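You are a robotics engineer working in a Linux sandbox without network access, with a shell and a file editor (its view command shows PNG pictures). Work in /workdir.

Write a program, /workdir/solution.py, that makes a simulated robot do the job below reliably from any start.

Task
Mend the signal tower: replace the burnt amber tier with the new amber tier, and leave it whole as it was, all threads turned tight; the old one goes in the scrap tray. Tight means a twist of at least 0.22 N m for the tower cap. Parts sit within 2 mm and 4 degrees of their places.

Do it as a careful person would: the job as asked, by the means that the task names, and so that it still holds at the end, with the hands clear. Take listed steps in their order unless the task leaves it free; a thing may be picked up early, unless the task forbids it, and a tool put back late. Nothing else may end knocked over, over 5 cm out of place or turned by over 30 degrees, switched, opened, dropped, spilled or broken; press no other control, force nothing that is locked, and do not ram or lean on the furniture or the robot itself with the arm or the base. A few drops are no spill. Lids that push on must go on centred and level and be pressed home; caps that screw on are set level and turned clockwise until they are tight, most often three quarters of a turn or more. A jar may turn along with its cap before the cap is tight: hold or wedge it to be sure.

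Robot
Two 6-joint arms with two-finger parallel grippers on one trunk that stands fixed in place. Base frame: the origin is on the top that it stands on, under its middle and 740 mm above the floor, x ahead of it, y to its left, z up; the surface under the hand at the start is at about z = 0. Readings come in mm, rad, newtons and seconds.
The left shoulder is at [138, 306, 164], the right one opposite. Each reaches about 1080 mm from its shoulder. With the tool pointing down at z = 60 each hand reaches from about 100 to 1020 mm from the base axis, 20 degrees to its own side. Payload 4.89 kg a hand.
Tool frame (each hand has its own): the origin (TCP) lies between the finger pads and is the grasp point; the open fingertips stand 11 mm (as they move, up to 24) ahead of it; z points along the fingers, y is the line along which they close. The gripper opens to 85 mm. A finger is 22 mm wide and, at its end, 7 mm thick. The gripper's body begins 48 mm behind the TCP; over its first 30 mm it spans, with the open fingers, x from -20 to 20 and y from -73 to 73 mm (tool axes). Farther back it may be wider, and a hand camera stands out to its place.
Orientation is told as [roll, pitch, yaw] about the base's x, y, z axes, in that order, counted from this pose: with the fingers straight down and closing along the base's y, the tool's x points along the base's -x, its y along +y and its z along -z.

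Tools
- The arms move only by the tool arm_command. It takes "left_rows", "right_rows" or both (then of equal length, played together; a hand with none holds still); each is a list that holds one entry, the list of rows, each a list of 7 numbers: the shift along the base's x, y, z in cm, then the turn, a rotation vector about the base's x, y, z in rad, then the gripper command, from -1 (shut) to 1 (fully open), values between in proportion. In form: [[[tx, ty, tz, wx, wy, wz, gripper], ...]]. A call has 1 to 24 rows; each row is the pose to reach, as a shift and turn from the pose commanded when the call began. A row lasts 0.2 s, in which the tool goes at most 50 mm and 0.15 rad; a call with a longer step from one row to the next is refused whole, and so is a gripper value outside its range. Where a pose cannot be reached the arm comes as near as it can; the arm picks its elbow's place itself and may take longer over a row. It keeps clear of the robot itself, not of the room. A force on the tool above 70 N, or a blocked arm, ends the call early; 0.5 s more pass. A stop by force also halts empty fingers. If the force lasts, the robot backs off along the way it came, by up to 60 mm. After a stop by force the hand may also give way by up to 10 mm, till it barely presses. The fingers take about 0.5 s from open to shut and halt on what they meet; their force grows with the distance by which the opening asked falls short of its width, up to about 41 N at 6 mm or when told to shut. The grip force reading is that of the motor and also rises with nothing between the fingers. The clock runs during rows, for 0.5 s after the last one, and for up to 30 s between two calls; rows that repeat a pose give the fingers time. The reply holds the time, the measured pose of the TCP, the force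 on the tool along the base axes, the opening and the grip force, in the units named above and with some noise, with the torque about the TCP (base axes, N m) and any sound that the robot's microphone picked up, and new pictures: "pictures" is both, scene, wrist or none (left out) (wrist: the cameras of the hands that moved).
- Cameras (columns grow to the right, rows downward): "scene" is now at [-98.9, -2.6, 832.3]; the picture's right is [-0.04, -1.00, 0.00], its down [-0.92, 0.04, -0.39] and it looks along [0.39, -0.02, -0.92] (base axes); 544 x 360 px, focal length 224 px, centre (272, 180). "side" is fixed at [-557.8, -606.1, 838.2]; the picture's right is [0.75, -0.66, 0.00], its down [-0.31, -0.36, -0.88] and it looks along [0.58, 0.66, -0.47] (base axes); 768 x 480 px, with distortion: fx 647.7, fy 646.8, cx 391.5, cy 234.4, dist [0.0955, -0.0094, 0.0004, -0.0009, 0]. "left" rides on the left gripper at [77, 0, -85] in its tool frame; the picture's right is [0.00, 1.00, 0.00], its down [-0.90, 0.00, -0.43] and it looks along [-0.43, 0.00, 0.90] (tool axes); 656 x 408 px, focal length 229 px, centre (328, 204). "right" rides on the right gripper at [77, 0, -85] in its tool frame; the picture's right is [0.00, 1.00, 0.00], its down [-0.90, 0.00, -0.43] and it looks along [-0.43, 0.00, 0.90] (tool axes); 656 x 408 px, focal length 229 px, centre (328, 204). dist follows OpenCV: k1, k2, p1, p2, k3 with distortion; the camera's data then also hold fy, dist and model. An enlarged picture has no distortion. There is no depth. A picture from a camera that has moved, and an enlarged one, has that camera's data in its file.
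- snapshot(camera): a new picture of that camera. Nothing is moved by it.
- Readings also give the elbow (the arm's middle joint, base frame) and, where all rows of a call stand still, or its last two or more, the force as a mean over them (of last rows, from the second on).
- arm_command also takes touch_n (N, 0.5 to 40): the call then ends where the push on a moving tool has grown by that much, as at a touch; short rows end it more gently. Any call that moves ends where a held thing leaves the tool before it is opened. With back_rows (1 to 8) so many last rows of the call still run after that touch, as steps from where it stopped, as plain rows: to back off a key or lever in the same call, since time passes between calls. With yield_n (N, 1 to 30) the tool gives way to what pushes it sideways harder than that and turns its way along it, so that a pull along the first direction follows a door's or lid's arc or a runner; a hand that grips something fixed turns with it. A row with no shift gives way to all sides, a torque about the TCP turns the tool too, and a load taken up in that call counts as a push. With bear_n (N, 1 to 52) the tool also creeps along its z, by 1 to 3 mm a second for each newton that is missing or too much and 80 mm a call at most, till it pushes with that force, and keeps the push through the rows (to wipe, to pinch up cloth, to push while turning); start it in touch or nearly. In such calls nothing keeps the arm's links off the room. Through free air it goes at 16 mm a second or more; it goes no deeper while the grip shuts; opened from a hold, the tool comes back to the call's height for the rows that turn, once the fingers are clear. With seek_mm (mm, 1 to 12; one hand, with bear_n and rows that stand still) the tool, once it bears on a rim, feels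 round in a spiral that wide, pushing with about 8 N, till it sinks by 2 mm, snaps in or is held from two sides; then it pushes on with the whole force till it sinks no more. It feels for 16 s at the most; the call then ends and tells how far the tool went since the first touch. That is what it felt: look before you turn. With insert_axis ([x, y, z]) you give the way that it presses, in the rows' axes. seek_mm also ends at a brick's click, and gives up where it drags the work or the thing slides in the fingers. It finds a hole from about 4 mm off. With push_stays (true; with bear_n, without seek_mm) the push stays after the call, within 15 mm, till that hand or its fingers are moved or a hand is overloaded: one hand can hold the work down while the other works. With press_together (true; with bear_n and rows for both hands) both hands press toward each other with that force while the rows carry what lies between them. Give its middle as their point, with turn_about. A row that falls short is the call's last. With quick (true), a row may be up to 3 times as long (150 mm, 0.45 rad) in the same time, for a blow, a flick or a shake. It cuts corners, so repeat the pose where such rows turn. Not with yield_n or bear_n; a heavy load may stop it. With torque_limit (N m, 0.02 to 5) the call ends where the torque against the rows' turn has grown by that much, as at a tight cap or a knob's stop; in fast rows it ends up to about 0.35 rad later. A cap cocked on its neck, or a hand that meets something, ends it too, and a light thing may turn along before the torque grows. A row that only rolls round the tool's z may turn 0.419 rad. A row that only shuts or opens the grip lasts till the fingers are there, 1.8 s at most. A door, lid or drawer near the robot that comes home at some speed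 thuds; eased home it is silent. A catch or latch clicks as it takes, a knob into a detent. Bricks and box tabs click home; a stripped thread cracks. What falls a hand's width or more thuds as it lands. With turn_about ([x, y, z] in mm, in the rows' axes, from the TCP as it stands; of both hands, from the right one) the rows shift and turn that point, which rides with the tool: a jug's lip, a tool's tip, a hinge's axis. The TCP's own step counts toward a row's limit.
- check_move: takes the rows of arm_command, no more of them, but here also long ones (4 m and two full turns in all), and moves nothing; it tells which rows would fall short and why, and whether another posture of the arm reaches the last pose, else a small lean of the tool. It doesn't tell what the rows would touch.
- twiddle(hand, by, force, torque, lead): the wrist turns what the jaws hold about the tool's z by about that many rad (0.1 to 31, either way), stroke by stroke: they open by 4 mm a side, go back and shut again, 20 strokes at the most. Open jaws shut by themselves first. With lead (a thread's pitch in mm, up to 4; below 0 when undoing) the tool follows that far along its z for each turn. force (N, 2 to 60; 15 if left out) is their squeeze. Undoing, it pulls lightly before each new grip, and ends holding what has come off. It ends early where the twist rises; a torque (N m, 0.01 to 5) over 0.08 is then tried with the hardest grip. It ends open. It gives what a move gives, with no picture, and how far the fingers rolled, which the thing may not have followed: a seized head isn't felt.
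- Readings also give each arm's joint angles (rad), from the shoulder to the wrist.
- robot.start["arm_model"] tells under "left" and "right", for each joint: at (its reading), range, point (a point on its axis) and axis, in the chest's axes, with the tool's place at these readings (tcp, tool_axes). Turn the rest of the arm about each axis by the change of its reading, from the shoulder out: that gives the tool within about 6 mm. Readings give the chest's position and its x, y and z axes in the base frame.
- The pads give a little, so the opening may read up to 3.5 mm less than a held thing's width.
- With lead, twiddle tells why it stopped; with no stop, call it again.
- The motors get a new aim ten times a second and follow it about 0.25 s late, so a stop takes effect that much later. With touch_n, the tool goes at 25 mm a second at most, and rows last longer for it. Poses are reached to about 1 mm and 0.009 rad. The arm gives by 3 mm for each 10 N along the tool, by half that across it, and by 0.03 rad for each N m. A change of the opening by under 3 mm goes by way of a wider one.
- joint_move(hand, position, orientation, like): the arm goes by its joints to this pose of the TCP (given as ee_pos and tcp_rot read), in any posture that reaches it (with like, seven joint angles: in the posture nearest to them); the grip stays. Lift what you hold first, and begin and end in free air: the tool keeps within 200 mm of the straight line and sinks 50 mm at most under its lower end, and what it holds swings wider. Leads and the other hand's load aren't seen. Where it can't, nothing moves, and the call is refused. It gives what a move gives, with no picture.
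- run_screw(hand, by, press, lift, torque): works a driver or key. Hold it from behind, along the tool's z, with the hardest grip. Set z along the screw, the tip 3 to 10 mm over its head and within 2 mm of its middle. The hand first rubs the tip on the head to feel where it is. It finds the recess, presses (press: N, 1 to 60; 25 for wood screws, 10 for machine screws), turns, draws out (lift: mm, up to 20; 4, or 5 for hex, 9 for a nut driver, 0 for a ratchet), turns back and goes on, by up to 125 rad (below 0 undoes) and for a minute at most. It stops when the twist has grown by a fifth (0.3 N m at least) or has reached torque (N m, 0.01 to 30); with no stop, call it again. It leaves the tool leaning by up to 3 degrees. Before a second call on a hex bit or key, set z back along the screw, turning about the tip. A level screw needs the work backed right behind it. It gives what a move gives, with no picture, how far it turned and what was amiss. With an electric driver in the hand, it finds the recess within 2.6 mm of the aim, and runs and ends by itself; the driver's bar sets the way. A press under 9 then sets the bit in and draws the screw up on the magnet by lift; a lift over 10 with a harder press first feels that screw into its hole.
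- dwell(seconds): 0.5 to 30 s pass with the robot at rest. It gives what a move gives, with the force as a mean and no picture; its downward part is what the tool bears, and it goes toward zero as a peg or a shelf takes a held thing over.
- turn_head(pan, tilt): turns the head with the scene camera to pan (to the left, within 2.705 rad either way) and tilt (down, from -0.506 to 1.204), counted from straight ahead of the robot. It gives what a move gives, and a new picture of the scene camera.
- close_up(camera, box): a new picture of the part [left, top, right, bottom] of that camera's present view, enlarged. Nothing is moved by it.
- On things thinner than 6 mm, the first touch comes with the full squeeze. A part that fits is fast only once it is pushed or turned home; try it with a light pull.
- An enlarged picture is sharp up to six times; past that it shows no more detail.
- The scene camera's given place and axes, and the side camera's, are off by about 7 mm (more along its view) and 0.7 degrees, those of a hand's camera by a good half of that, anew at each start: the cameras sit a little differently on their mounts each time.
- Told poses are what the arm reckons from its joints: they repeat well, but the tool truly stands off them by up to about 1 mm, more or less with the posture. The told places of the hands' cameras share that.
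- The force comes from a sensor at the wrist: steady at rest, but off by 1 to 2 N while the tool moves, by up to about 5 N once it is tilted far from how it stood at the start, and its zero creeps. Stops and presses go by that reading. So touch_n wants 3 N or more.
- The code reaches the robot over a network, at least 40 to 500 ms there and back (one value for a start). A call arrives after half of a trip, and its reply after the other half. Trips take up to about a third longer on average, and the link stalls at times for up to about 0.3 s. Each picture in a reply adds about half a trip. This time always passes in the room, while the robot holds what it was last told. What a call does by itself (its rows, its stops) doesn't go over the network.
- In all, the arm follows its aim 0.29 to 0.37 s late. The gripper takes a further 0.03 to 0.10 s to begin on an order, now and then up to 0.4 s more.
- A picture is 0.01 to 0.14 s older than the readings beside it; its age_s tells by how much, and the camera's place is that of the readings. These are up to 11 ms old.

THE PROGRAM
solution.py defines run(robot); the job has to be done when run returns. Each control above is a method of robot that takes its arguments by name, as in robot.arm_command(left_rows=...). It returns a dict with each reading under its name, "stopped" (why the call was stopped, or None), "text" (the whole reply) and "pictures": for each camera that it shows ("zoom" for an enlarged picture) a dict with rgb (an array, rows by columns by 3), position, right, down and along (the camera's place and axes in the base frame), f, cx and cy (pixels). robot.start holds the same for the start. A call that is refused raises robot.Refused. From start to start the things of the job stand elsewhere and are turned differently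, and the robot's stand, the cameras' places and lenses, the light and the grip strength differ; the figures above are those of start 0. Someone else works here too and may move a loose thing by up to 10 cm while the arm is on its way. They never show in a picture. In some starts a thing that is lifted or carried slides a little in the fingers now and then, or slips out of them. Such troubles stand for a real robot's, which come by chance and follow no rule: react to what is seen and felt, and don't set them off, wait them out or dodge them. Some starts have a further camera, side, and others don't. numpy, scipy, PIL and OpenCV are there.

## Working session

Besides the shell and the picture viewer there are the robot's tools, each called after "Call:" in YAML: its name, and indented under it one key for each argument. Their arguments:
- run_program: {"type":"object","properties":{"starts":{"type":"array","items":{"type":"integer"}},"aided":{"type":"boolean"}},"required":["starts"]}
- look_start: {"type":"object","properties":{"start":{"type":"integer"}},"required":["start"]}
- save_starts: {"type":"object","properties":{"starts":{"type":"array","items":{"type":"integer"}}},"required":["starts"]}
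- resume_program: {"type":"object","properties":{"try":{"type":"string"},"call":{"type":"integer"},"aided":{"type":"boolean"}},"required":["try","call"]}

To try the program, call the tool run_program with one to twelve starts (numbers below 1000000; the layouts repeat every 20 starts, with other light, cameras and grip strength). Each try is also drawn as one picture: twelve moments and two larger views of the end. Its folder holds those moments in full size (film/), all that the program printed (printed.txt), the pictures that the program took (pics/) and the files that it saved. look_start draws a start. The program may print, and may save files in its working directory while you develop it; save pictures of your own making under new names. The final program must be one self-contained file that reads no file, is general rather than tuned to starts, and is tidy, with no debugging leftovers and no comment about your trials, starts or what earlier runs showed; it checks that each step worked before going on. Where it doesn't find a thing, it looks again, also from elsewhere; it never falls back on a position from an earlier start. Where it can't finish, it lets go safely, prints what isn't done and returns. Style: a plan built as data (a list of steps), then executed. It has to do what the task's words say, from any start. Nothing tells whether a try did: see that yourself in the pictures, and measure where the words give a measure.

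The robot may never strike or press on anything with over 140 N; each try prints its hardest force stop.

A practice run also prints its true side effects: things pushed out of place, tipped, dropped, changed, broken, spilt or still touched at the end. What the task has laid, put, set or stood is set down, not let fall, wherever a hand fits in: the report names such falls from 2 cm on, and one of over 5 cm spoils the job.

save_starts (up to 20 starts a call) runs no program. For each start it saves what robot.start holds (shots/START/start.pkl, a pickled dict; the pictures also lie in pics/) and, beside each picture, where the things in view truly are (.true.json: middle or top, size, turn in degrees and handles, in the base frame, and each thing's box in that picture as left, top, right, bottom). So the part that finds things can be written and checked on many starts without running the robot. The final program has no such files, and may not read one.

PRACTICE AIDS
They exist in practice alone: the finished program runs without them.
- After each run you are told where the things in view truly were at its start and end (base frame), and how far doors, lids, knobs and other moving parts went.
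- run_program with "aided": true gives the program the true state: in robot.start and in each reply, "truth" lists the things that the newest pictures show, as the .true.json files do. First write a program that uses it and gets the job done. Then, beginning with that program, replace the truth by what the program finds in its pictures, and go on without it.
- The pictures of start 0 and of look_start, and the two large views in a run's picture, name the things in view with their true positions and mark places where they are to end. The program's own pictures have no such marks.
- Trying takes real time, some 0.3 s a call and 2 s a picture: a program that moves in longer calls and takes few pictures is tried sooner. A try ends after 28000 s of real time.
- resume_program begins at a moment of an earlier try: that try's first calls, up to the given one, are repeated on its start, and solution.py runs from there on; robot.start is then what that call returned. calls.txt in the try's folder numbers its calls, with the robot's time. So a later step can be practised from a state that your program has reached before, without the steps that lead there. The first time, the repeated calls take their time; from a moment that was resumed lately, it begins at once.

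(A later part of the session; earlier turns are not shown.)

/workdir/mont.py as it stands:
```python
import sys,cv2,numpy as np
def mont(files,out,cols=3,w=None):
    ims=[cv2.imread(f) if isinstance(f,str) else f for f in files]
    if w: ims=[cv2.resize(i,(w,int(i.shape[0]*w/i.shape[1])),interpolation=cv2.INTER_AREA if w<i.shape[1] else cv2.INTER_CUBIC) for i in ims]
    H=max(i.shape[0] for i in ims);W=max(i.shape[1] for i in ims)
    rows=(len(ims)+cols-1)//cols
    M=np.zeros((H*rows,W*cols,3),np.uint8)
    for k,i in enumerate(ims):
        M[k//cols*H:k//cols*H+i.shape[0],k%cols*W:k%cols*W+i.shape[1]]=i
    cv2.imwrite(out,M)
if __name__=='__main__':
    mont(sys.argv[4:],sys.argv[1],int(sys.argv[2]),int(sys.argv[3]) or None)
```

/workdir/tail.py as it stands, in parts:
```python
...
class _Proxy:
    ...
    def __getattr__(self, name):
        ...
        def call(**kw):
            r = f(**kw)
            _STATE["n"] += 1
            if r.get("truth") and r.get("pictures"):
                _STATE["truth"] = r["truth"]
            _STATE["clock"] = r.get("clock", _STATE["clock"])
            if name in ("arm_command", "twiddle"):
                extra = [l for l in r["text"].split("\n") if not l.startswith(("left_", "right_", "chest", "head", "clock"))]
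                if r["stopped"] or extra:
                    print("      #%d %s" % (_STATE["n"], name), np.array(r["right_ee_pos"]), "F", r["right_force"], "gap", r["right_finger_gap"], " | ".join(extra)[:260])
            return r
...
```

Call:
run_program:
  starts: [1,4,0]
  aided: true

```text
start 1: the program ran to its end; ended at 1491 s after 241 calls; force stops 0; side effects: none; picture: runs/010_start1/film.png
truly, at the start (base frame, mm): green tier middle [275.0, 0.0, 55.0], turned -90.0 degrees; new amber tier middle [248.0, 193.0, 21.0], turned 41.0 degrees; red tier middle [275.0, 0.0, 127.0], turned -90.0 degrees; tower cap middle [275.0, 0.0, 156.0], turned -90.0 degrees; burnt amber tier middle [275.0, 0.0, 91.0], turned -90.0 degrees; scrap tray top [280.0, -250.0, 4.0], turned -90.0 degrees; leaflet middle [531.0, 243.0, 133.0], turned -71.0 degrees
truly, at the end (base frame, mm): green tier middle [275.0, 0.0, 55.0], turned -90.0 degrees; new amber tier middle [276.0, 0.0, 91.0], turned 41.0 degrees; red tier middle [275.0, 0.0, 127.0], turned 65.0 degrees; tower cap middle [275.0, 0.0, 156.0], turned 21.0 degrees; burnt amber tier middle [290.0, -247.0, 25.0], turned -90.0 degrees; scrap tray top [280.0, -251.0, 4.0], turned -90.0 degrees; scrap tray middle [280.0, -251.0, 18.0], turned -90.0 degrees; leaflet middle [531.0, 243.0, 133.0], turned -71.0 degrees
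3.142 | strokes: 2 | stopped: it has come off its thread and is still held
      #227 arm_command [274.2   0.1 204.7] F [0.6, -1.3, -0.9] gap 48.7 right joints allow a turn about the tool's z of: [5.585, -0.349]
      #228 arm_command [274.4   0.1 218.3] F [0.7, -1.5, -1.1] gap 48.7 right joints allow a turn about the tool's z of: [5.585, -0.349]
      #229 arm_command [274.4   0.1 218.3] F [1.3, -1.1, -1.2] gap 48.7 right joints allow a turn about the tool's z of: [3.84, -2.094]
      #230 arm_command [275.2  -0.6 218. ] F [1.2, -1.1, -1.0] gap 48.7 right joints allow a turn about the tool's z of: [2.094, -3.84]
      #231 arm_command [275.1  -0.9 190.3] F [0.7, -0.9, -0.3] gap 48.7 right joints allow a turn about the tool's z of: [2.094, -3.84]
  [232 t1403] measure_hold cap -> -0.010 ('off', array([ -0.4,  -0.3, -15.6]), 'at', array([274.7,  -1.2, 174.7]), ([275.0, -1.0, 175.0], 1))
      #233 arm_command [275.2  -0.6 185.1] F [1.2, -1.3, -0.5] gap 48.7 right joints allow a turn about the tool's z of: [2.094, -3.84]
  [233 t1406] lower_on_rod cap 159.000 0.000
      #234 arm_command [275.1  -0.  174.7] F [0.7, -1.1, 0.2] gap 49.3 right joints allow a turn about the tool's z of: [2.094, -3.84] | stopped in row 13 (right hand): the force on the tool changed by as much as was asked; the commanded pose now lies on the row's line, as far along as the tool got
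      #235 arm_command [275.1  -0.  174.4] F [-2.9, 1.0, 2.9] gap 49.3 right joints allow a turn about the tool's z of: [0.524, -5.411]
      #236 arm_command [275.1  -0.  174.4] F [1.0, -1.2, -0.8] gap 56.0 right joints allow a turn about the tool's z of: [0.524, -5.411]
      #237 arm_command [275.1  -0.  174.3] F [0.7, -1.4, -0.6] gap 71.9 right joints allow a turn about the tool's z of: [0.524, -5.411]
      #238 arm_command [275.9  -1.1 173.7] F [0.6, -1.1, -0.3] gap 71.9 right joints allow a turn about the tool's z of: [0.524, -5.411]
      #239 twiddle [274.8  -0.7 172.7] F [0.8, -1.5, -0.3] gap 73.1 fingers rolled: 15.882 | strokes: 6
Trouble with the cap: the cap does not tighten.
  [239 t1487] free_hand 
      #240 arm_command [274.9  -0.5 217.5] F [0.3, -1.1, -1.1] gap 73.1 right joints allow a turn about the tool's z of: [0.349, -5.585]
Stopped: the cap could not be dealt with.
Not done: transfer cap screw_on; inspect.
[240 t1489] free_hand 
      #241 arm_command [274.9  -0.5 217.4] F [0.9, -1.3, -1.1] gap 73.1 right joints allow a turn about the tool's z of: [0.349, -5.585]
end 241 1490.7

start 4: the program ran to its end; ended at 1446 s after 251 calls; force stops 0; side effects: none; picture: runs/010_start4/film.png
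truly, at the start (base frame, mm): green tier middle [225.0, 100.0, 55.0], turned -90.0 degrees; new amber tier middle [8.0, 255.0, 21.0], turned 149.0 degrees; red tier middle [225.0, 100.0, 127.0], turned -90.0 degrees; tower cap middle [225.0, 100.0, 156.0], turned -90.0 degrees; burnt amber tier middle [225.0, 100.0, 91.0], turned -90.0 degrees; scrap tray top [230.0, -150.0, 4.0], turned -90.0 degrees; leaflet middle [537.0, 288.0, 133.0], turned -91.0 degrees; parts bin middle [550.0, 690.0, 63.0], turned -92.0 degrees
truly, at the end (base frame, mm): green tier middle [225.0, 100.0, 55.0], turned -90.0 degrees; new amber tier middle [225.0, 100.0, 91.0], turned 164.0 degrees; red tier middle [225.0, 100.0, 127.0], turned -90.0 degrees; tower cap middle [225.0, 100.0, 156.0], turned 82.0 degrees; burnt amber tier middle [239.0, -144.0, 25.0], turned -90.0 degrees; scrap tray top [230.0, -150.0, 4.0], turned -90.0 degrees; scrap tray middle [230.0, -150.0, 18.0], turned -90.0 degrees; leaflet middle [537.0, 288.0, 133.0], turned -91.0 degrees
: -3.142 | strokes: 2 | stopped: it has come off its thread and is still held
      #237 arm_command [224.9  99.5 204.9] F [0.5, -0.5, -0.6] gap 49.7 right joints allow a turn about the tool's z of: [5.585, -0.349]
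      #238 arm_command [224.9  99.7 218.1] F [1.1, -0.2, -0.8] gap 49.7 right joints allow a turn about the tool's z of: [5.585, -0.349]
      #239 arm_command [225.   99.7 218.1] F [0.2, 0.1, -1.1] gap 49.7 right joints allow a turn about the tool's z of: [3.665, -2.269]
      #240 arm_command [225.4  99.9 218.1] F [0.6, -0.5, -0.8] gap 49.7 right joints allow a turn about the tool's z of: [1.92, -4.014]
      #241 arm_command [225.6 100.2 190.4] F [0.5, -0.1, -0.1] gap 49.7 right joints allow a turn about the tool's z of: [1.92, -4.014]
  [242 t1362] measure_hold cap -> -0.008 ('off', array([  0.7,   0.2, -15.3]), 'at', array([226.3, 100.4, 175.1]), ([227.0, 100.0, 175.0], 0))
      #243 arm_command [224.5  99.9 184.2] F [0.4, -0.4, -0.3] gap 49.7 right joints allow a turn about the tool's z of: [1.92, -4.014]
  [243 t1364] lower_on_rod cap 159.000 0.000
      #244 arm_command [224.1  99.7 174.7] F [0.4, 0.0, -0.2] gap 49.7 right joints allow a turn about the tool's z of: [1.92, -4.014] | stopped in row 12 (right hand): the force on the tool changed by as much as was asked; the commanded pose now lies on the row's line, as far along as the tool got
      #245 arm_command [224.6 100.1 174.4] F [-3.2, -0.3, 0.2] gap 49.7 right joints allow a turn about the tool's z of: [0.349, -5.585]
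      #246 arm_command [224.9 100.6 173.5] F [0.7, 0.3, -0.8] gap 55.6 right joints allow a turn about the tool's z of: [0.349, -5.585]
      #247 arm_command [225.  100.6 173.6] F [0.8, -0.1, -0.4] gap 72.4 right joints allow a turn about the tool's z of: [0.349, -5.585]
      #248 arm_command [225.5  99.9 173.6] F [0.6, -0.1, -0.2] gap 72.4 right joints allow a turn about the tool's z of: [0.349, -5.585]
      #249 twiddle [224.6  99.4 172.3] F [0.7, 0.2, 0.5] gap 73.7 fingers rolled: 15.708 | strokes: 6
Trouble with the cap: the cap does not tighten.
  [249 t1443] free_hand 
      #250 arm_command [224.6  99.3 218.2] F [0.9, 0.3, -0.5] gap 73.7 right joints allow a turn about the tool's z of: [0.349, -5.585]
Stopped: the cap could not be dealt with.
Not done: transfer cap screw_on; inspect.
[250 t1445] free_hand 
      #251 arm_command [224.6  99.4 218.1] F [1.0, 0.1, -0.4] gap 73.7 right joints allow a turn about the tool's z of: [0.349, -5.585]
end 251 1445.9

start 0: the program ran to its end; ended at 668 s after 316 calls; force stops 0; side effects: none; picture: runs/010_start0/film.png
truly, at the start (base frame, mm): green tier middle [275.0, 150.0, 55.0], turned -90.0 degrees; new amber tier middle [205.0, 266.0, 21.0], turned -96.0 degrees; red tier middle [275.0, 150.0, 127.0], turned -90.0 degrees; tower cap middle [275.0, 150.0, 156.0], turned -90.0 degrees; burnt amber tier middle [275.0, 150.0, 91.0], turned -90.0 degrees; scrap tray top [280.0, -100.0, 4.0], turned -90.0 degrees; parts bin middle [600.0, 740.0, 63.0], turned -92.0 degrees; leaflet middle [451.0, 282.0, 133.0], turned -98.0 degrees; scrap tray middle [280.0, -100.0, 18.0], turned -90.0 degrees
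truly, at the end (base frame, mm): green tier middle [275.0, 151.0, 55.0], turned -90.0 degrees; new amber tier middle [275.0, 150.0, 91.0], turned -90.0 degrees; red tier middle [275.0, 150.0, 127.0], turned -90.0 degrees; tower cap middle [430.0, -20.0, 8.0], turned 90.0 degrees; burnt amber tier middle [289.0, -97.0, 25.0], turned -90.0 degrees; scrap tray top [280.0, -100.0, 4.0], turned -90.0 degrees; scrap tray middle [280.0, -100.0, 18.0], turned -90.0 degrees; leaflet middle [451.0, 282.0, 133.0], turned -98.0 degrees
tool's z of: [2.443, -3.491]
      #300 arm_command [429.9 -19.7 218. ] F [-0.6, -0.2, 0.2] gap 49.6 right joints allow a turn about the tool's z of: [2.443, -3.491]
      #301 arm_command [275.5 149.5 218. ] F [-0.7, -0.6, 0.2] gap 49.6 right joints allow a turn about the tool's z of: [1.92, -4.014]
      #302 arm_command [275.5 149.4 217.9] F [-0.5, 0.1, 0.6] gap 49.6 right joints allow a turn about the tool's z of: [1.92, -4.014]
      #303 arm_command [275.5 149.3 191.2] F [-0.4, 0.5, 0.1] gap 49.6 right joints allow a turn about the tool's z of: [1.92, -4.014]
Trouble with the cap: the cap does not sit properly between the fingers.
  [304 t646] free_hand 
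      #305 arm_command [275.6 149.7 217.8] F [-0.2, -0.2, 0.0] gap 49.6 right joints allow a turn about the tool's z of: [1.92, -4.014]
    [306 t647] set_down [430. -20.   8.] 0.000
      #307 arm_command [275.5 149.7 217.8] F [-0.3, -0.3, 0.0] gap 49.6 right joints allow a turn about the tool's z of: [1.92, -4.014]
      #308 arm_command [429.7 -20.3 218.7] F [-0.7, 0.1, 0.2] gap 49.6 right joints allow a turn about the tool's z of: [2.443, -3.491]
      #309 arm_command [429.9 -20.   88.1] F [0.0, -0.7, -0.4] gap 49.6 right joints allow a turn about the tool's z of: [2.443, -3.491]
      #310 arm_command [429.9 -19.9  34.3] F [-0.4, -0.1, 0.0] gap 49.6 right joints allow a turn about the tool's z of: [2.443, -3.491]
      #311 arm_command [430.3 -19.9  23. ] F [0.1, 0.4, 0.9] gap 49.6 right joints allow a turn about the tool's z of: [2.443, -3.491] | stopped in row 14 (right hand): the force on the tool changed by as much as was asked; the commanded pose now lies on the row's line, as far along as the tool got
      #312 arm_command [430.3 -19.9  23. ] F [0.0, -0.2, 0.6] gap 56.1 right joints allow a turn about the tool's z of: [2.443, -3.491]
      #313 arm_command [430.3 -19.9  23. ] F [-0.4, -0.4, 0.1] gap 72.0 right joints allow a turn about the tool's z of: [2.443, -3.491]
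      #314 arm_command [430.1 -20.1  77.8] F [-0.1, 0.0, -0.4] gap 72.0 right joints allow a turn about the tool's z of: [2.443, -3.491]
      #315 arm_command [429.8 -20.1 218.3] F [-0.2, 0.5, -0.3] gap 72.0 right joints allow a turn about the tool's z of: [2.443, -3.491]
Stopped: the cap could not be dealt with.
Not done: transfer cap screw_on; inspect.
[315 t667] free_hand 
      #316 arm_command [429.8 -20.1 218.2] F [0.0, 0.2, 0.0] gap 72.0 right joints allow a turn about the tool's z of: [2.443, -3.491]
end 316 667.8
```

```bash
cd /workdir && sed -i 's/"head", "clock"))\]/"head", "clock", "right joints", "left joints"))]/' tail.py && cat > pl.sh <<'EOF'
#!/bin/bash
# show a run's log compactly
sed -e 's/right joints allow a turn about the tool.s z of: \[[^]]*\]//' -e 's/left joints allow a turn about the tool.s z of: \[[^]]*\]//' -e 's/stopped in row \([0-9]*\) (right hand): the force on the tool changed by as much.*/TOUCH row \1/' -e 's/array(//g' runs/$1/printed.txt | grep -v 'gap [0-9.]* *$' | cut -c1-${2:-250}
EOF
chmod +x pl.sh; ./pl.sh 010_start1 | head -70
```

```text
[6 t19] survey  -> None ([284.,   8.]), Tray(centre=[ 279.6, -249.5]), heading=np.float64(1.5705917960231786)), [248.5, 199.7,  21. ]), ([275.0, 0.0, 156.0], 0), ([248.0, 193.0, 21.0], 0), [  0.1,   0.3, 147.4], dtype=float32))
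[14 t38] measure_tower  -> None ([275.1,  -0.6]), [-2.3,  0.4, -0.2, -3.1, -3.9, -1.6]), ([275.0, 0.0, 156.0], 0))
[14 t38] transfer cap lay_aside
      #21 twiddle [275.   -0.3 175.8] F [-0.1, -0.1, 0.3] gap 73.7 fingers rolled: -16.057 | strokes: 6
      #22 twiddle [274.8  -0.2 181.8] F [0.0, 0.3, -0.5] gap 49.9 fingers rolled: -3.142 | strokes: 2 | stopped: it has come off its thread and is still held
  [23 t147] set_down [375.  90.   8.] 0.000
      #29 arm_command [375.3  90.   26.2] F [-0.1, 0.6, 0.6] gap 49.9  | TOUCH row 10
[32 t172] transfer red tier lay_aside
  [35 t179] grasp red tier [275.1  -0.6 151. ] 0.000
  [38 t188] set_down [385. -80.  21.] 0.000
      #42 arm_command [385.7 -80.   45.2] F [-0.3, 0.1, 1.2] gap 48.4  | TOUCH row 13
[45 t206] transfer burnt tier scrap
  [48 t212] grasp burnt tier [275.1  -0.6 115. ] 0.000
  [53 t226] set_down [ 289.7 -247.1   25. ] -0.008
      #57 arm_command [ 290.  -246.7   49.3] F [0.0, 0.3, 0.8] gap 48.4  | TOUCH row 13
  [62 t247] lies_in_tray burnt tier -> True (Tray(centre=[ 283. , -250.3]), heading=np.float64(1.5700493101091293)), ([290.0, -247.0, 25.0], 0))
[62 t247] transfer new tier stack
  [65 t254] sight new tier [248.5 199.7] -> True ([247.3, 192.7,  21.9]), [0., 0., 1.]), 'yaw 0.00', ([248.0, 193.0, 21.0], 0))
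  [65 t254] grasp new tier [247.3 192.7  45.5] 0.000
  [72 t269] measure_hold new tier -> 0.010 ('off', [ -0.2,  -0.5, -24.9]), 'at', [275.1,  -0.8, 188.7]), ([276.0, 0.0, 188.0], 0))
  [73 t272] lower_on_rod new tier 91.000 0.000
      #76 arm_command [275.1   0.2 116.1] F [-0.2, 0.0, 0.9] gap 49.9  | TOUCH row 12
  [80 t290] on_tower new tier -> Match([274.9  -0.5  92.3] ax [  1.   0. 100.] ov 0.88 n 522) ([276.0, 0.0, 91.0], 0)
[80 t290] transfer red tier stack
  [84 t297] sight red tier [385.7 -80. ] -> True ([385.1, -80.5,  21.7]), [0., 0., 1.]), 'yaw 0.00', ([386.0, -80.0, 21.0], 0))
  [84 t297] grasp red tier [385.1 -80.5  45.5] 0.000
      #88 arm_command [384.9 -80.5 217.6] F [-0.5, 0.3, -0.5] gap 0.0  | heard: thud | stopped in row 7 (right hand): the held thing left the tool; the commanded pose is now the measured one
Trouble with the red tier: the part slipped out of the fingers.
  [88 t309] free_hand 
  [96 t323] sight red tier [206.  -43.5] -> True ([205.2, -42.6,  22. ]), [0., 0., 1.]), 'yaw 0.26', ([206.0, -42.0, 21.0], 0))
  [96 t323] grasp red tier [205.2 -42.6  45.5] 0.260
  [103 t338] measure_hold red tier -> 0.011 ('off', [ -0.3,  -0.6, -24.3]), 'at', [275.3,  -1. , 188.7]), ([276.0, 0.0, 188.0], 0))
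  [104 t340] lower_on_rod red tier 127.000 0.000
      #107 arm_command [275.1  -0.  152.2] F [-0.4, -0.2, 0.8] gap 49.3  | TOUCH row 12
  [111 t356] on_tower red tier -> Match([274.8  -0.6 127.8] ax [  1.  -0. 100.] ov 0.93 n 544) ([275.0, 0.0, 127.0], 0)
[111 t356] transfer cap screw_on
  [115 t363] sight cap [375.1  90.1] -> True ([375.1,  89.6,   7.8]), [0., 0., 1.]), 'yaw 0.01', ([375.0, 90.0, 8.0], 0))
  [115 t363] grasp cap [375.1  89.6  23. ] 0.007
  [122 t379] measure_hold cap -> -0.002 ('off', [  0.2,  -0.3, -15.3]), 'at', [274.6,  -1.1, 176.4]), ([275.0, -1.0, 176.0], 0))
  [123 t382] lower_on_rod cap 159.000 0.000
      #124 arm_command [274.5   0.  174.7] F [-0.3, 0.1, 1.0] gap 49.6  | TOUCH row 11
      #129 twiddle [274.7  -0.2 172.5] F [0.2, -0.3, 0.2] gap 73.7 fingers rolled: 15.882 | strokes: 6
Trouble with the cap: the cap does not tighten.
  [129 t463] free_hand 
  [134 t474] on_tower cap -> Match([274.9  -0.7 156.1] ax [ -0.   0. 100.] ov 0.97 n 284) ([275.0, 0.0, 156.0], 0)
      #137 twiddle [274.6  -0.3 174.7] F [-0.3, 0.1, -0.2] gap 73.9 fingers rolled: -16.057 | strokes: 6
      #138 twiddle [275.1  -0.1 180.6] F [0.5, -0.4, -0.6] gap 49.9 fingers rolled: -3.142 | strokes: 2 | stopped: it has come off its thread and is still held
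  [144 t584] measure_hold cap -> 0.002 ('off', [  0.2,  -0.6, -16.5]), 'at', [275.2,  -0.9, 174.1]), ([275.0, 0.0, 174.0], 1))
  [145 t587] lower_on_rod cap 159.000 0.000
      #146 arm_command [274.5  -0.1 175.5] F [0.1, -0.1, 0.8] gap 49.6  | TOUCH row 12
      #151 twiddle [274.8  -0.3 173.1] F [0.4, -0.2, -0.4] gap 73.9 fingers rolled: 15.882 | strokes: 6
Trouble with the cap: the cap does not tighten.
  [151 t667] free_hand 
  [156 t678] on_tower cap -> Match([275.   -0.5 156.1] ax [ -0.   0. 100.] ov 0.97 n 288) ([275.0, 0.0, 156.0], 0)
      #159 twiddle [275.   -0.  173.9] F [0.6, -0.5, -0.6] gap 73.9 fingers rolled: -16.057 | strokes: 6
      #160 twiddle [274.7  -0.6 179.4] F [0.3, -0.8, -0.8] gap 49.6 fingers rolled: -3.142 | strokes: 2 | stopped: it has come off its thread and is still held
  [166 t788] measure_hold cap -> 0.010 ('off', [  0.1,  -0.8, -15.3]), 'at', [275.5,  -1.5, 175.5]), ([276.0, -1.0, 176.0], 0))
  [167 t791] lower_on_rod cap 159.000 0.000
      #168 arm_command [274.8  -0.4 174.5] F [0.6, -0.9, 0.6] gap 49.6  | TOUCH row 12
      #173 twiddle [274.9  -0.8 172.3] F [0.9, -0.8, 0.0] gap 73.7 fingers rolled: 15.882 | strokes: 6
Trouble with the cap: the cap does not tighten.
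  [173 t872] free_hand 
  [178 t883] on_tower cap -> Match([275.   -0.4 156. ] ax [ -0.   0. 100.] ov 0.97 n 290) ([275.0, 0.0, 156.0], 0)
      #181 twiddle [275.   -0.3 174.1] F [1.0, -0.6, -0.1] gap 73.7 fingers rolled: -16.057 | strokes: 6
      #182 twiddle [274.6  -0.4 180.1] F [0.3, -0.9, -0.5] gap 49.3 fingers rolled: -3.142 | strokes: 2 | stopped: it has come off its thread and is still held
  [188 t992] measure_hold cap -> 0.015 ('off', [ -0.3,  -0.5, -15.5]), 'at', [275.3,  -1.7, 175. ]), ([276.0, -1.0, 175.0], 1))
  [189 t995] lower_on_rod cap 159.000 0.000
      #190 arm_command [275.   0. 175.] F [0.6, -0.6, 0.7] gap 49.3  | TOUCH row 13
      #195 twiddle [274.7  -0.  171.6] F [1.3, -0.3, -0.8] gap 73.1 fingers rolled: 15.882 | strokes: 6
Trouble with the cap: the cap does not tighten.
```

```bash
cd /workdir && ./pl.sh 010_start0 | head -64
```

```text
[6 t16] survey  -> None ([260., 168.]), Tray(centre=[280.8, -98.5]), heading=np.float64(1.5688780518617125)), [204.1, 275.4,  21. ]), ([275.0, 150.0, 156.0], 0), ([205.0, 266.0, 21.0], 0), [  0.1,   0.3, 150.7], dtype=float32))
[14 t30] measure_tower  -> None ([275.4, 149.8]), [-5.5,  0.3,  3. ,  0.2, -5.8, -0.4]), ([275.0, 150.0, 156.0], 0))
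[14 t30] transfer cap lay_aside
      #21 twiddle [275.  149.7 174.6] F [-0.2, -0.8, 0.1] gap 73.3 fingers rolled: -16.232 | strokes: 6
      #22 twiddle [275.8 150.  180.3] F [0.3, 0.5, -0.9] gap 49.6 fingers rolled: -3.142 | strokes: 2 | stopped: it has come off its thread and is still held
  [23 t134] set_down [430. -20.   8.] 0.000
      #30 arm_command [429.9 -19.9  24.7] F [-0.5, -0.4, 1.7] gap 49.6  | TOUCH row 11
[33 t158] transfer red tier lay_aside
  [37 t165] grasp red tier [275.4 149.8 151. ] 0.000
  [40 t173] set_down [205.  50.  21.] 1.047
      #44 arm_command [205.4  50.4  45.4] F [-0.1, 0.4, 1.0] gap 48.3  | TOUCH row 14
[47 t188] transfer burnt tier scrap
  [50 t194] grasp burnt tier [275.4 149.8 115. ] 0.000
  [55 t206] set_down [288.5 -96.4  25. ] 0.000
      #59 arm_command [288.5 -96.4  53.4] F [0.1, 0.4, 1.1] gap 48.3  | TOUCH row 9
  [64 t222] lies_in_tray burnt tier -> True (Tray(centre=[281.7, -99.5]), heading=np.float64(1.5723522116926365)), ([289.0, -97.0, 25.0], 0))
[64 t222] transfer new tier stack
  [71 t232] sight new tier [204.1 275.4] -> True ([156.8, 278.6,  22.6]), [0., 0., 1.]), 'yaw 0.00', ([157.0, 279.0, 21.0], 0))
  [71 t232] grasp new tier [156.8 278.6  45.5] 0.000
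  [77 t242] measure_hold new tier -> 0.015 ('off', [  0. ,  -0.1, -24.2]), 'at', [275.5, 149.4, 188.1]), ([276.0, 150.0, 187.0], 0))
  [78 t244] lower_on_rod new tier 91.000 0.000
      #81 arm_command [275.4 150.  116.3] F [-0.2, 0.3, 1.2] gap 49.1  | TOUCH row 12
  [85 t259] on_tower new tier -> Match([275.2 149.7  93.1] ax [  2.   0. 100.] ov 0.81 n 531) ([276.0, 150.0, 91.0], 0)
Trouble with the new tier: the new tier is not seated.
  [85 t259] free_hand 
  [88 t261] on_tower new tier -> Match([275.1 149.7  93.1] ax [  2.   0. 100.] ov 0.82 n 526) ([276.0, 150.0, 91.0], 0)
  [89 t261] on_tower new tier -> Match([275.2 149.7  93.1] ax [  2.   0. 100.] ov 0.81 n 528) ([276.0, 150.0, 91.0], 0)
  [90 t263] grasp new tier [275.4 149.8 115. ] 0.000
  [95 t275] measure_hold new tier -> 0.013 ('off', [  0.2,  -0.4, -24. ]), 'at', [275.2, 149.1, 189.7]), ([275.0, 150.0, 189.0], 0))
  [96 t276] lower_on_rod new tier 91.000 0.000
      #99 arm_command [275.3 150.2 115.8] F [0.1, 0.3, 1.0] gap 48.7  | TOUCH row 13
  [103 t291] on_tower new tier -> Match([274.9 149.9  93. ] ax [  2.   0. 100.] ov 0.81 n 534) ([275.0, 150.0, 91.0], 0)
Trouble with the new tier: the new tier is not seated.
  [103 t291] free_hand 
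  [106 t294] on_tower new tier -> Match([274.9 150.   93.3] ax [  2.   0. 100.] ov 0.81 n 531) ([275.0, 150.0, 91.0], 0)
  [107 t294] on_tower new tier -> Match([274.8 150.   93.3] ax [  2.   0. 100.] ov 0.81 n 529) ([275.0, 150.0, 91.0], 0)
  [108 t295] grasp new tier [275.4 149.8 115. ] 0.000
  [113 t307] measure_hold new tier -> 0.010 ('off', [ -0.5,   0.1, -23.1]), 'at', [275.1, 149.5, 189.9]), ([275.0, 150.0, 189.0], 0))
  [114 t309] lower_on_rod new tier 91.000 0.000
      #117 arm_command [275.8 150.2 115.1] F [-0.4, -0.1, 0.7] gap 48.7  | TOUCH row 12
  [121 t324] on_tower new tier -> Match([275.1 150.1  93. ] ax [  2.  -0. 100.] ov 0.81 n 537) ([276.0, 150.0, 91.0], 0)
Trouble with the new tier: the new tier is not seated.
  [121 t324] free_hand 
  [124 t327] on_tower new tier -> Match([275.  150.2  93. ] ax [  2.   0. 100.] ov 0.81 n 533) ([276.0, 150.0, 91.0], 0)
  [125 t327] on_tower new tier -> Match([275.1 150.2  93.1] ax [  2.   0. 100.] ov 0.81 n 537) ([276.0, 150.0, 91.0], 0)
  [126 t328] grasp new tier [275.4 149.8 115. ] 0.000
  [131 t340] measure_hold new tier -> 0.011 ('off', [ -0.5,  -0. , -23.6]), 'at', [275. , 149.1, 190. ]), ([275.0, 149.0, 189.0], 0))
  [132 t342] lower_on_rod new tier 91.000 0.000
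      #135 arm_command [275.8 150.2 115.6] F [0.8, -0.4, 2.1] gap 48.7  | TOUCH row 13
  [139 t357] on_tower new tier -> Match([275.  149.9  93. ] ax [  2.   0. 100.] ov 0.82 n 527) ([275.0, 150.0, 91.0], 0)
Trouble with the new tier: the new tier is not seated.
  [139 t357] free_hand 
  [142 t360] on_tower new tier -> Match([275.  150.   93.1] ax [  2.   0. 100.] ov 0.81 n 534) ([275.0, 150.0, 91.0], 0)
  [143 t360] on_tower new tier -> Match([275.  150.   93.2] ax [  2.   0. 100.] ov 0.81 n 533) ([275.0, 150.0, 91.0], 0)
  [144 t361] grasp new tier [275.4 149.8 115. ] 0.000
      #147 arm_command [275.6 149.5 146.4] F [-1.0, -0.2, 0.1] gap 6.1  | TOUCH row 10
Trouble with the new tier: the part slipped out of the fingers.
  [147 t370] free_hand 
  [151 t374] on_tower new tier -> Match([274.5 150.   93. ] ax [  2.   0. 100.] ov 0.81 n 524) ([275.0, 151.0, 91.0], 0)
  [152 t374] on_tower new tier -> Match([274.5 150.1  93.1] ax [  2.   0. 100.] ov 0.81 n 524) ([275.0, 151.0, 91.0], 0)
  [153 t376] grasp new tier [275.4 149.8 115. ] 0.000
  [158 t388] measure_hold new tier -> 0.010 ('off', [ -0.8,  -0.1, -23.3]), 'at', [274.6, 149.5, 190.2]), ([275.0, 150.0, 189.0], 0))
  [159 t389] lower_on_rod new tier 91.000 0.000
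      #162 arm_command [276.3 150.  115.5] F [-0.1, -0.6, 1.3] gap 48.3  | TOUCH row 13
```

```bash
cd /workdir && ./pl.sh 010_start0 | sed -n 64,130p; echo; ./pl.sh 010_start4 | head -44; ls runs/010_start0/pics | tail -20
```

```text
      #162 arm_command [276.3 150.  115.5] F [-0.1, -0.6, 1.3] gap 48.3  | TOUCH row 13
  [167 t406] on_tower new tier -> Match([274.7 150.   92.7] ax [  2.   0. 100.] ov 0.81 n 524) ([275.0, 150.0, 91.0], 0)
[167 t406] transfer red tier stack
  [171 t411] sight red tier [205.5  50.4] -> True ([205.4,  49.5,  22.5]), [0., 0., 1.]), 'yaw 1.04', ([205.0, 50.0, 21.0], 0))
  [171 t411] grasp red tier [205.4  49.5  45.5] 1.045
  [178 t425] measure_hold red tier -> 0.010 ('off', [  0. ,  -0.1, -26.9]), 'at', [275.1, 149.3, 186.2]), ([275.0, 150.0, 185.0], 0))
  [179 t426] lower_on_rod red tier 127.000 0.000
      #182 arm_command [275.4 149.9 154.9] F [0.1, -0.1, 1.2] gap 48.3  | TOUCH row 13
  [186 t440] on_tower red tier -> Match([275.4 150.  128.6] ax [  1.   0. 100.] ov 0.81 n 557) ([275.0, 150.0, 127.0], 0)
[186 t440] transfer cap screw_on
  [191 t446] sight cap [430.3 -19.9] -> True ([430.8, -20.1,   8.3]), [0., 0., 1.]), 'yaw 0.00', ([430.0, -20.0, 8.0], 0))
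  [191 t446] grasp cap [430.8 -20.1  23. ] 0.000
Trouble with the cap: the cap does not sit properly between the fingers.
  [199 t460] free_hand 
    [201 t462] set_down [430. -20.   8.] 0.000
      #206 arm_command [430.8 -19.7  23.4] F [0.7, 0.8, 1.2] gap 49.6  | TOUCH row 13
  [212 t483] sight cap [430.3 -19.7] -> True ([430. , -20.1,   8.2]), [0., 0., 1.]), 'yaw 0.00', ([430.0, -20.0, 8.0], 0))
  [212 t483] grasp cap [430.  -20.1  23. ] 0.000
Trouble with the cap: the cap does not sit properly between the fingers.
  [220 t497] free_hand 
    [222 t499] set_down [430. -20.   8.] 0.000
      #227 arm_command [430.3 -20.   23.3] F [-0.1, 0.9, 1.2] gap 49.6  | TOUCH row 13
  [233 t520] sight cap [430. -20.] -> True ([430. , -19.9,   8.1]), [0., 0., 1.]), 'yaw 0.00', ([430.0, -20.0, 8.0], 0))
  [233 t520] grasp cap [430.  -19.9  23. ] 0.000
Trouble with the cap: the cap does not sit properly between the fingers.
  [241 t534] free_hand 
    [243 t536] set_down [430. -20.   8.] 0.000
      #248 arm_command [429.7 -19.8  21.3] F [0.3, -0.5, 1.0] gap 49.6  | TOUCH row 15
  [254 t557] sight cap [430.  -19.8] -> True ([430.2, -19.8,   8.2]), [0., 0., 1.]), 'yaw 0.00', ([430.0, -20.0, 8.0], 0))
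  [254 t557] grasp cap [430.2 -19.8  23. ] 0.000
Trouble with the cap: the cap does not sit properly between the fingers.
  [262 t571] free_hand 
    [264 t573] set_down [430. -20.   8.] 0.000
      #269 arm_command [430.2 -19.8  23.6] F [-0.3, 0.8, 0.3] gap 49.6  | TOUCH row 12
  [275 t594] sight cap [430.  -19.8] -> True ([430.2, -19.9,   8.2]), [0., 0., 1.]), 'yaw 0.00', ([430.0, -20.0, 8.0], 0))
  [275 t594] grasp cap [430.2 -19.9  23. ] 0.000
Trouble with the cap: the cap does not sit properly between the fingers.
  [283 t608] free_hand 
    [285 t610] set_down [430. -20.   8.] 0.000
      #290 arm_command [430.  -19.8  23.7] F [0.0, 0.7, 0.2] gap 49.6  | TOUCH row 13
  [296 t631] sight cap [430.2 -19.8] -> True ([430.1, -19.7,   8.1]), [0., 0., 1.]), 'yaw 0.00', ([430.0, -20.0, 8.0], 0))
  [296 t631] grasp cap [430.1 -19.7  23. ] 0.000
Trouble with the cap: the cap does not sit properly between the fingers.
  [304 t646] free_hand 
    [306 t647] set_down [430. -20.   8.] 0.000
      #311 arm_command [430.3 -19.9  23. ] F [0.1, 0.4, 0.9] gap 49.6  | TOUCH row 14
Stopped: the cap could not be dealt with.
Not done: transfer cap screw_on; inspect.
[315 t667] free_hand 
end 316 667.8

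[6 t17] survey  -> None ([216., 104.]), Tray(centre=[ 229.5, -153.4]), heading=np.float64(1.5717087335865874)), [ 22.9, 254.7,  21. ]), ([225.0, 100.0, 156.0], 0), ([8.0, 255.0, 21.0], 0), [  0.1,   0.3, 107.6], dtype=float32))
[14 t33] measure_tower  -> None ([225. ,  99.9]), [-0.8,  0.9, -2. , -4.4,  0.8,  0.4]), ([225.0, 100.0, 156.0], 0))
[14 t33] transfer cap lay_aside
      #21 twiddle [224.5  99.7 174.3] F [0.0, 0.3, -0.1] gap 73.2 fingers rolled: -16.232 | strokes: 6
      #22 twiddle [225.2  99.8 180.8] F [0.6, -0.2, -1.0] gap 49.7 fingers rolled: -3.142 | strokes: 2 | stopped: it has come off its thread and is still held
  [23 t139] set_down [330.  15.   8.] 0.000
      #29 arm_command [330.7  15.3  25.1] F [0.0, 0.5, 0.5] gap 49.7  | TOUCH row 11
[32 t162] transfer red tier lay_aside
  [35 t167] grasp red tier [225.   99.9 151. ] 0.000
  [38 t175] set_down [225. 235.  21.] 0.000
      #42 arm_command [225.5 235.4  45.2] F [0.5, -0.5, 0.2] gap 48.3  | TOUCH row 13
[45 t191] transfer burnt tier scrap
  [48 t196] grasp burnt tier [225.   99.9 115. ] 0.000
  [53 t209] set_down [ 239.2 -144.2   25. ] -0.001
      #57 arm_command [ 239.2 -144.5   49.1] F [0.5, -0.1, 0.5] gap 48.3  | TOUCH row 13
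  [62 t228] lies_in_tray burnt tier -> True (Tray(centre=[ 232.2, -150.2]), heading=np.float64(1.5727359192402945)), ([239.0, -144.0, 25.0], 0))
[62 t228] transfer new tier stack
  [67 t235] sight new tier [ 22.9 254.7] -> True ([  7.3, 255.2,  22.4]), [0., 0., 1.]), 'yaw -0.26', ([8.0, 255.0, 21.0], 0))
  [67 t235] grasp new tier [  7.3 255.2  45.5] -0.260
  [73 t247] measure_hold new tier -> 0.007 ('off', [ -0.3,   0.2, -23.8]), 'at', [224.5, 100. , 188.7]), ([225.0, 100.0, 188.0], 0))
  [74 t250] lower_on_rod new tier 91.000 0.000
      #77 arm_command [225.1  99.8 115.8] F [0.1, -0.5, 0.6] gap 50.0  | TOUCH row 13
  [81 t266] on_tower new tier -> Match([224.5 100.3  92.9] ax [  1.   0. 100.] ov 0.88 n 517) ([226.0, 100.0, 91.0], 0)
Trouble with the new tier: the new tier is not seated.
  [81 t266] free_hand 
  [84 t269] on_tower new tier -> Match([224.6 100.   92.9] ax [  1.   0. 100.] ov 0.88 n 523) ([226.0, 100.0, 91.0], 0)
  [85 t269] on_tower new tier -> Match([224.6 100.1  92.8] ax [  1.   0. 100.] ov 0.88 n 522) ([226.0, 100.0, 91.0], 0)
  [86 t271] grasp new tier [225.   99.9 115. ] 0.000
  [91 t284] measure_hold new tier -> 0.010 ('off', [ -0.2,   0.7, -23.5]), 'at', [225.8,  99.8, 190. ]), ([226.0, 100.0, 189.0], 0))
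  [92 t286] lower_on_rod new tier 91.000 0.000
      #95 arm_command [225.4  99.9 115.5] F [0.7, 0.1, 0.5] gap 50.0  | TOUCH row 13
  [99 t302] on_tower new tier -> Match([224.7 100.1  92.7] ax [  1.   0. 100.] ov 0.87 n 515) ([226.0, 100.0, 91.0], 0)
[99 t302] transfer red tier stack
  [103 t308] sight red tier [225.4 235.4] -> True ([224.5, 236. ,  22.1]), [0., 0., 1.]), 'yaw 0.00', ([225.0, 236.0, 21.0], 0))
  [103 t308] grasp red tier [224.5 236.   45.5] 0.000
  [110 t321] measure_hold red tier -> 0.013 ('off', [ -0.1,   0.4, -24. ]), 'at', [224.5, 100.3, 189.2]), ([225.0, 100.0, 188.0], 0))
  [111 t323] lower_on_rod red tier 127.000 0.000
      #114 arm_command [224.9  99.8 154.7] F [-0.4, -0.2, -0.5] gap 48.3  | TOUCH row 9
      #115 arm_command [224.7  99.  152.3] F [-2.8, 2.5, 9.6] gap 48.3  | the right tool went since the first touch: [-0.3, -0.8, -0.1]
      #116 arm_command [224.7  99.1 152.3] F [0.4, 0.7, 0.5] gap 48.3  | TOUCH row 4
  [121 t357] on_tower red tier -> Match([224.6  99.5 128.2] ax [  1.   0. 100.] ov 0.92 n 540) ([225.0, 100.0, 127.0], 0)
[121 t357] transfer cap screw_on
  [125 t363] sight cap [330.8  15.3] -> True ([331.6,  15.6,   8.1]), [0., 0., 1.]), 'yaw -0.00', ([332.0, 16.0, 8.0], 0))
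  [125 t363] grasp cap [331.6  15.6  23. ] -0.005
275_right.json
275_right.png
287_zoom.json
287_zoom.png
295_zoom.json
295_zoom.png
297_right.json
297_right.png
309_zoom.json
309_zoom.png
318_zoom.json
318_zoom.png
320_right.json
320_right.png
331_zoom.json
331_zoom.png
340_zoom.json
340_zoom.png
342_right.json
342_right.png
```

View /workdir/runs/010_start0/film.png

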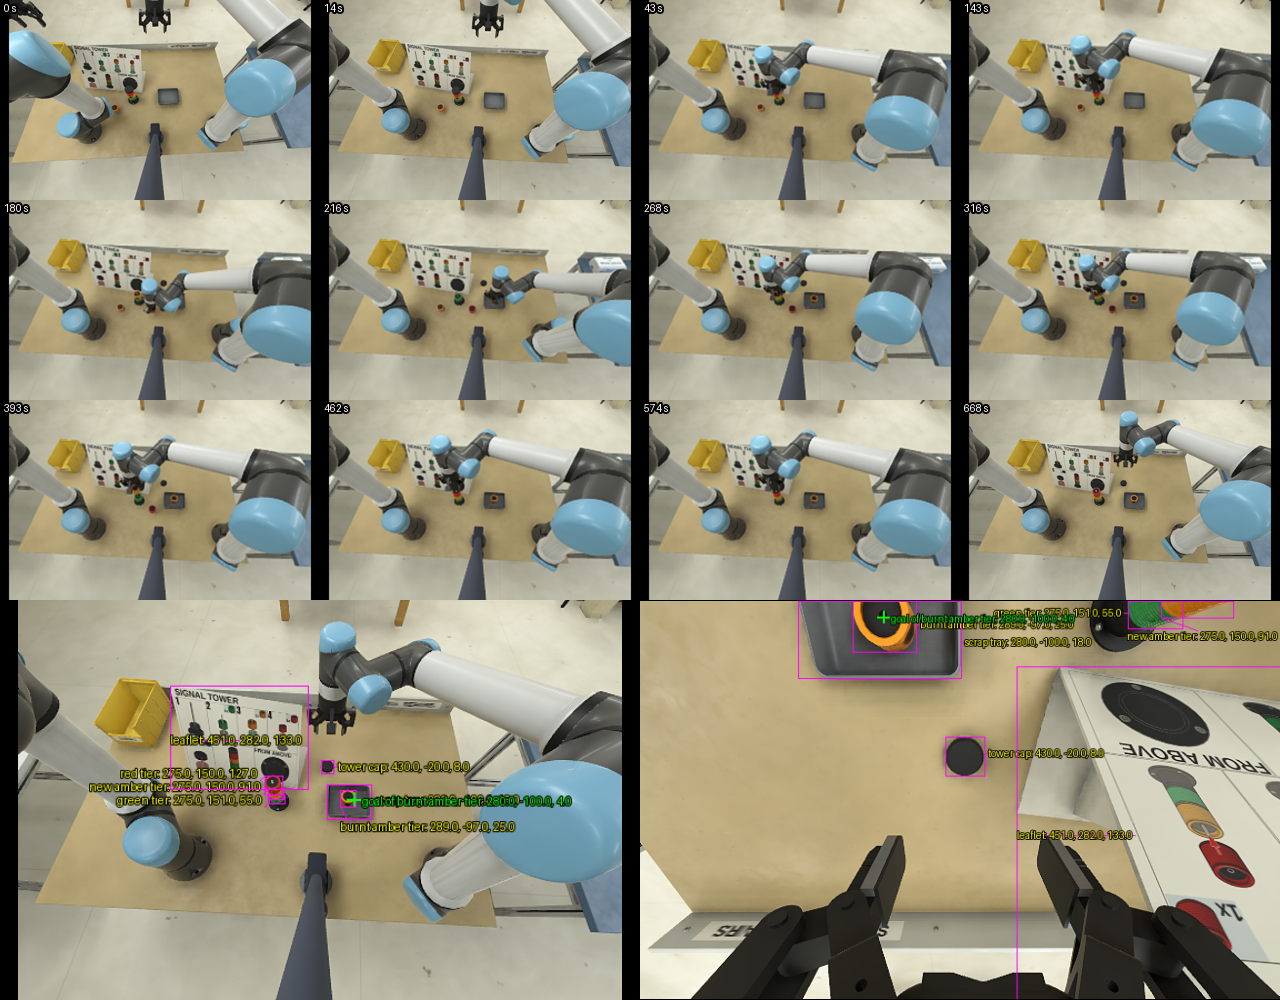

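```bash
cd /workdir && ls runs/010_start0/pics | grep zoom.png | tr '\n' ' '; cd runs/010_start0/pics; python3 ../../../mont.py ../../../v/a.png 3 540 340_zoom.png 331_zoom.png $(ls *zoom.png | sed -n '1p;2p;3p;4p;7p;8p;9p')
```

```text
010_zoom.png 013_zoom.png 015_zoom.png 018_zoom.png 083_zoom.png 088_zoom.png 095_zoom.png 104_zoom.png 107_zoom.png 108_zoom.png 115_zoom.png 124_zoom.png 127_zoom.png 128_zoom.png 135_zoom.png 144_zoom.png 147_zoom.png 148_zoom.png 155_zoom.png 164_zoom.png 167_zoom.png 168_zoom.png 177_zoom.png 178_zoom.png 184_zoom.png 194_zoom.png 198_zoom.png 206_zoom.png 215_zoom.png 220_zoom.png 228_zoom.png 242_zoom.png 251_zoom.png 265_zoom.png 273_zoom.png 287_zoom.png 295_zoom.png 309_zoom.png 318_zoom.png 331_zoom.png 340_zoom.png 
```

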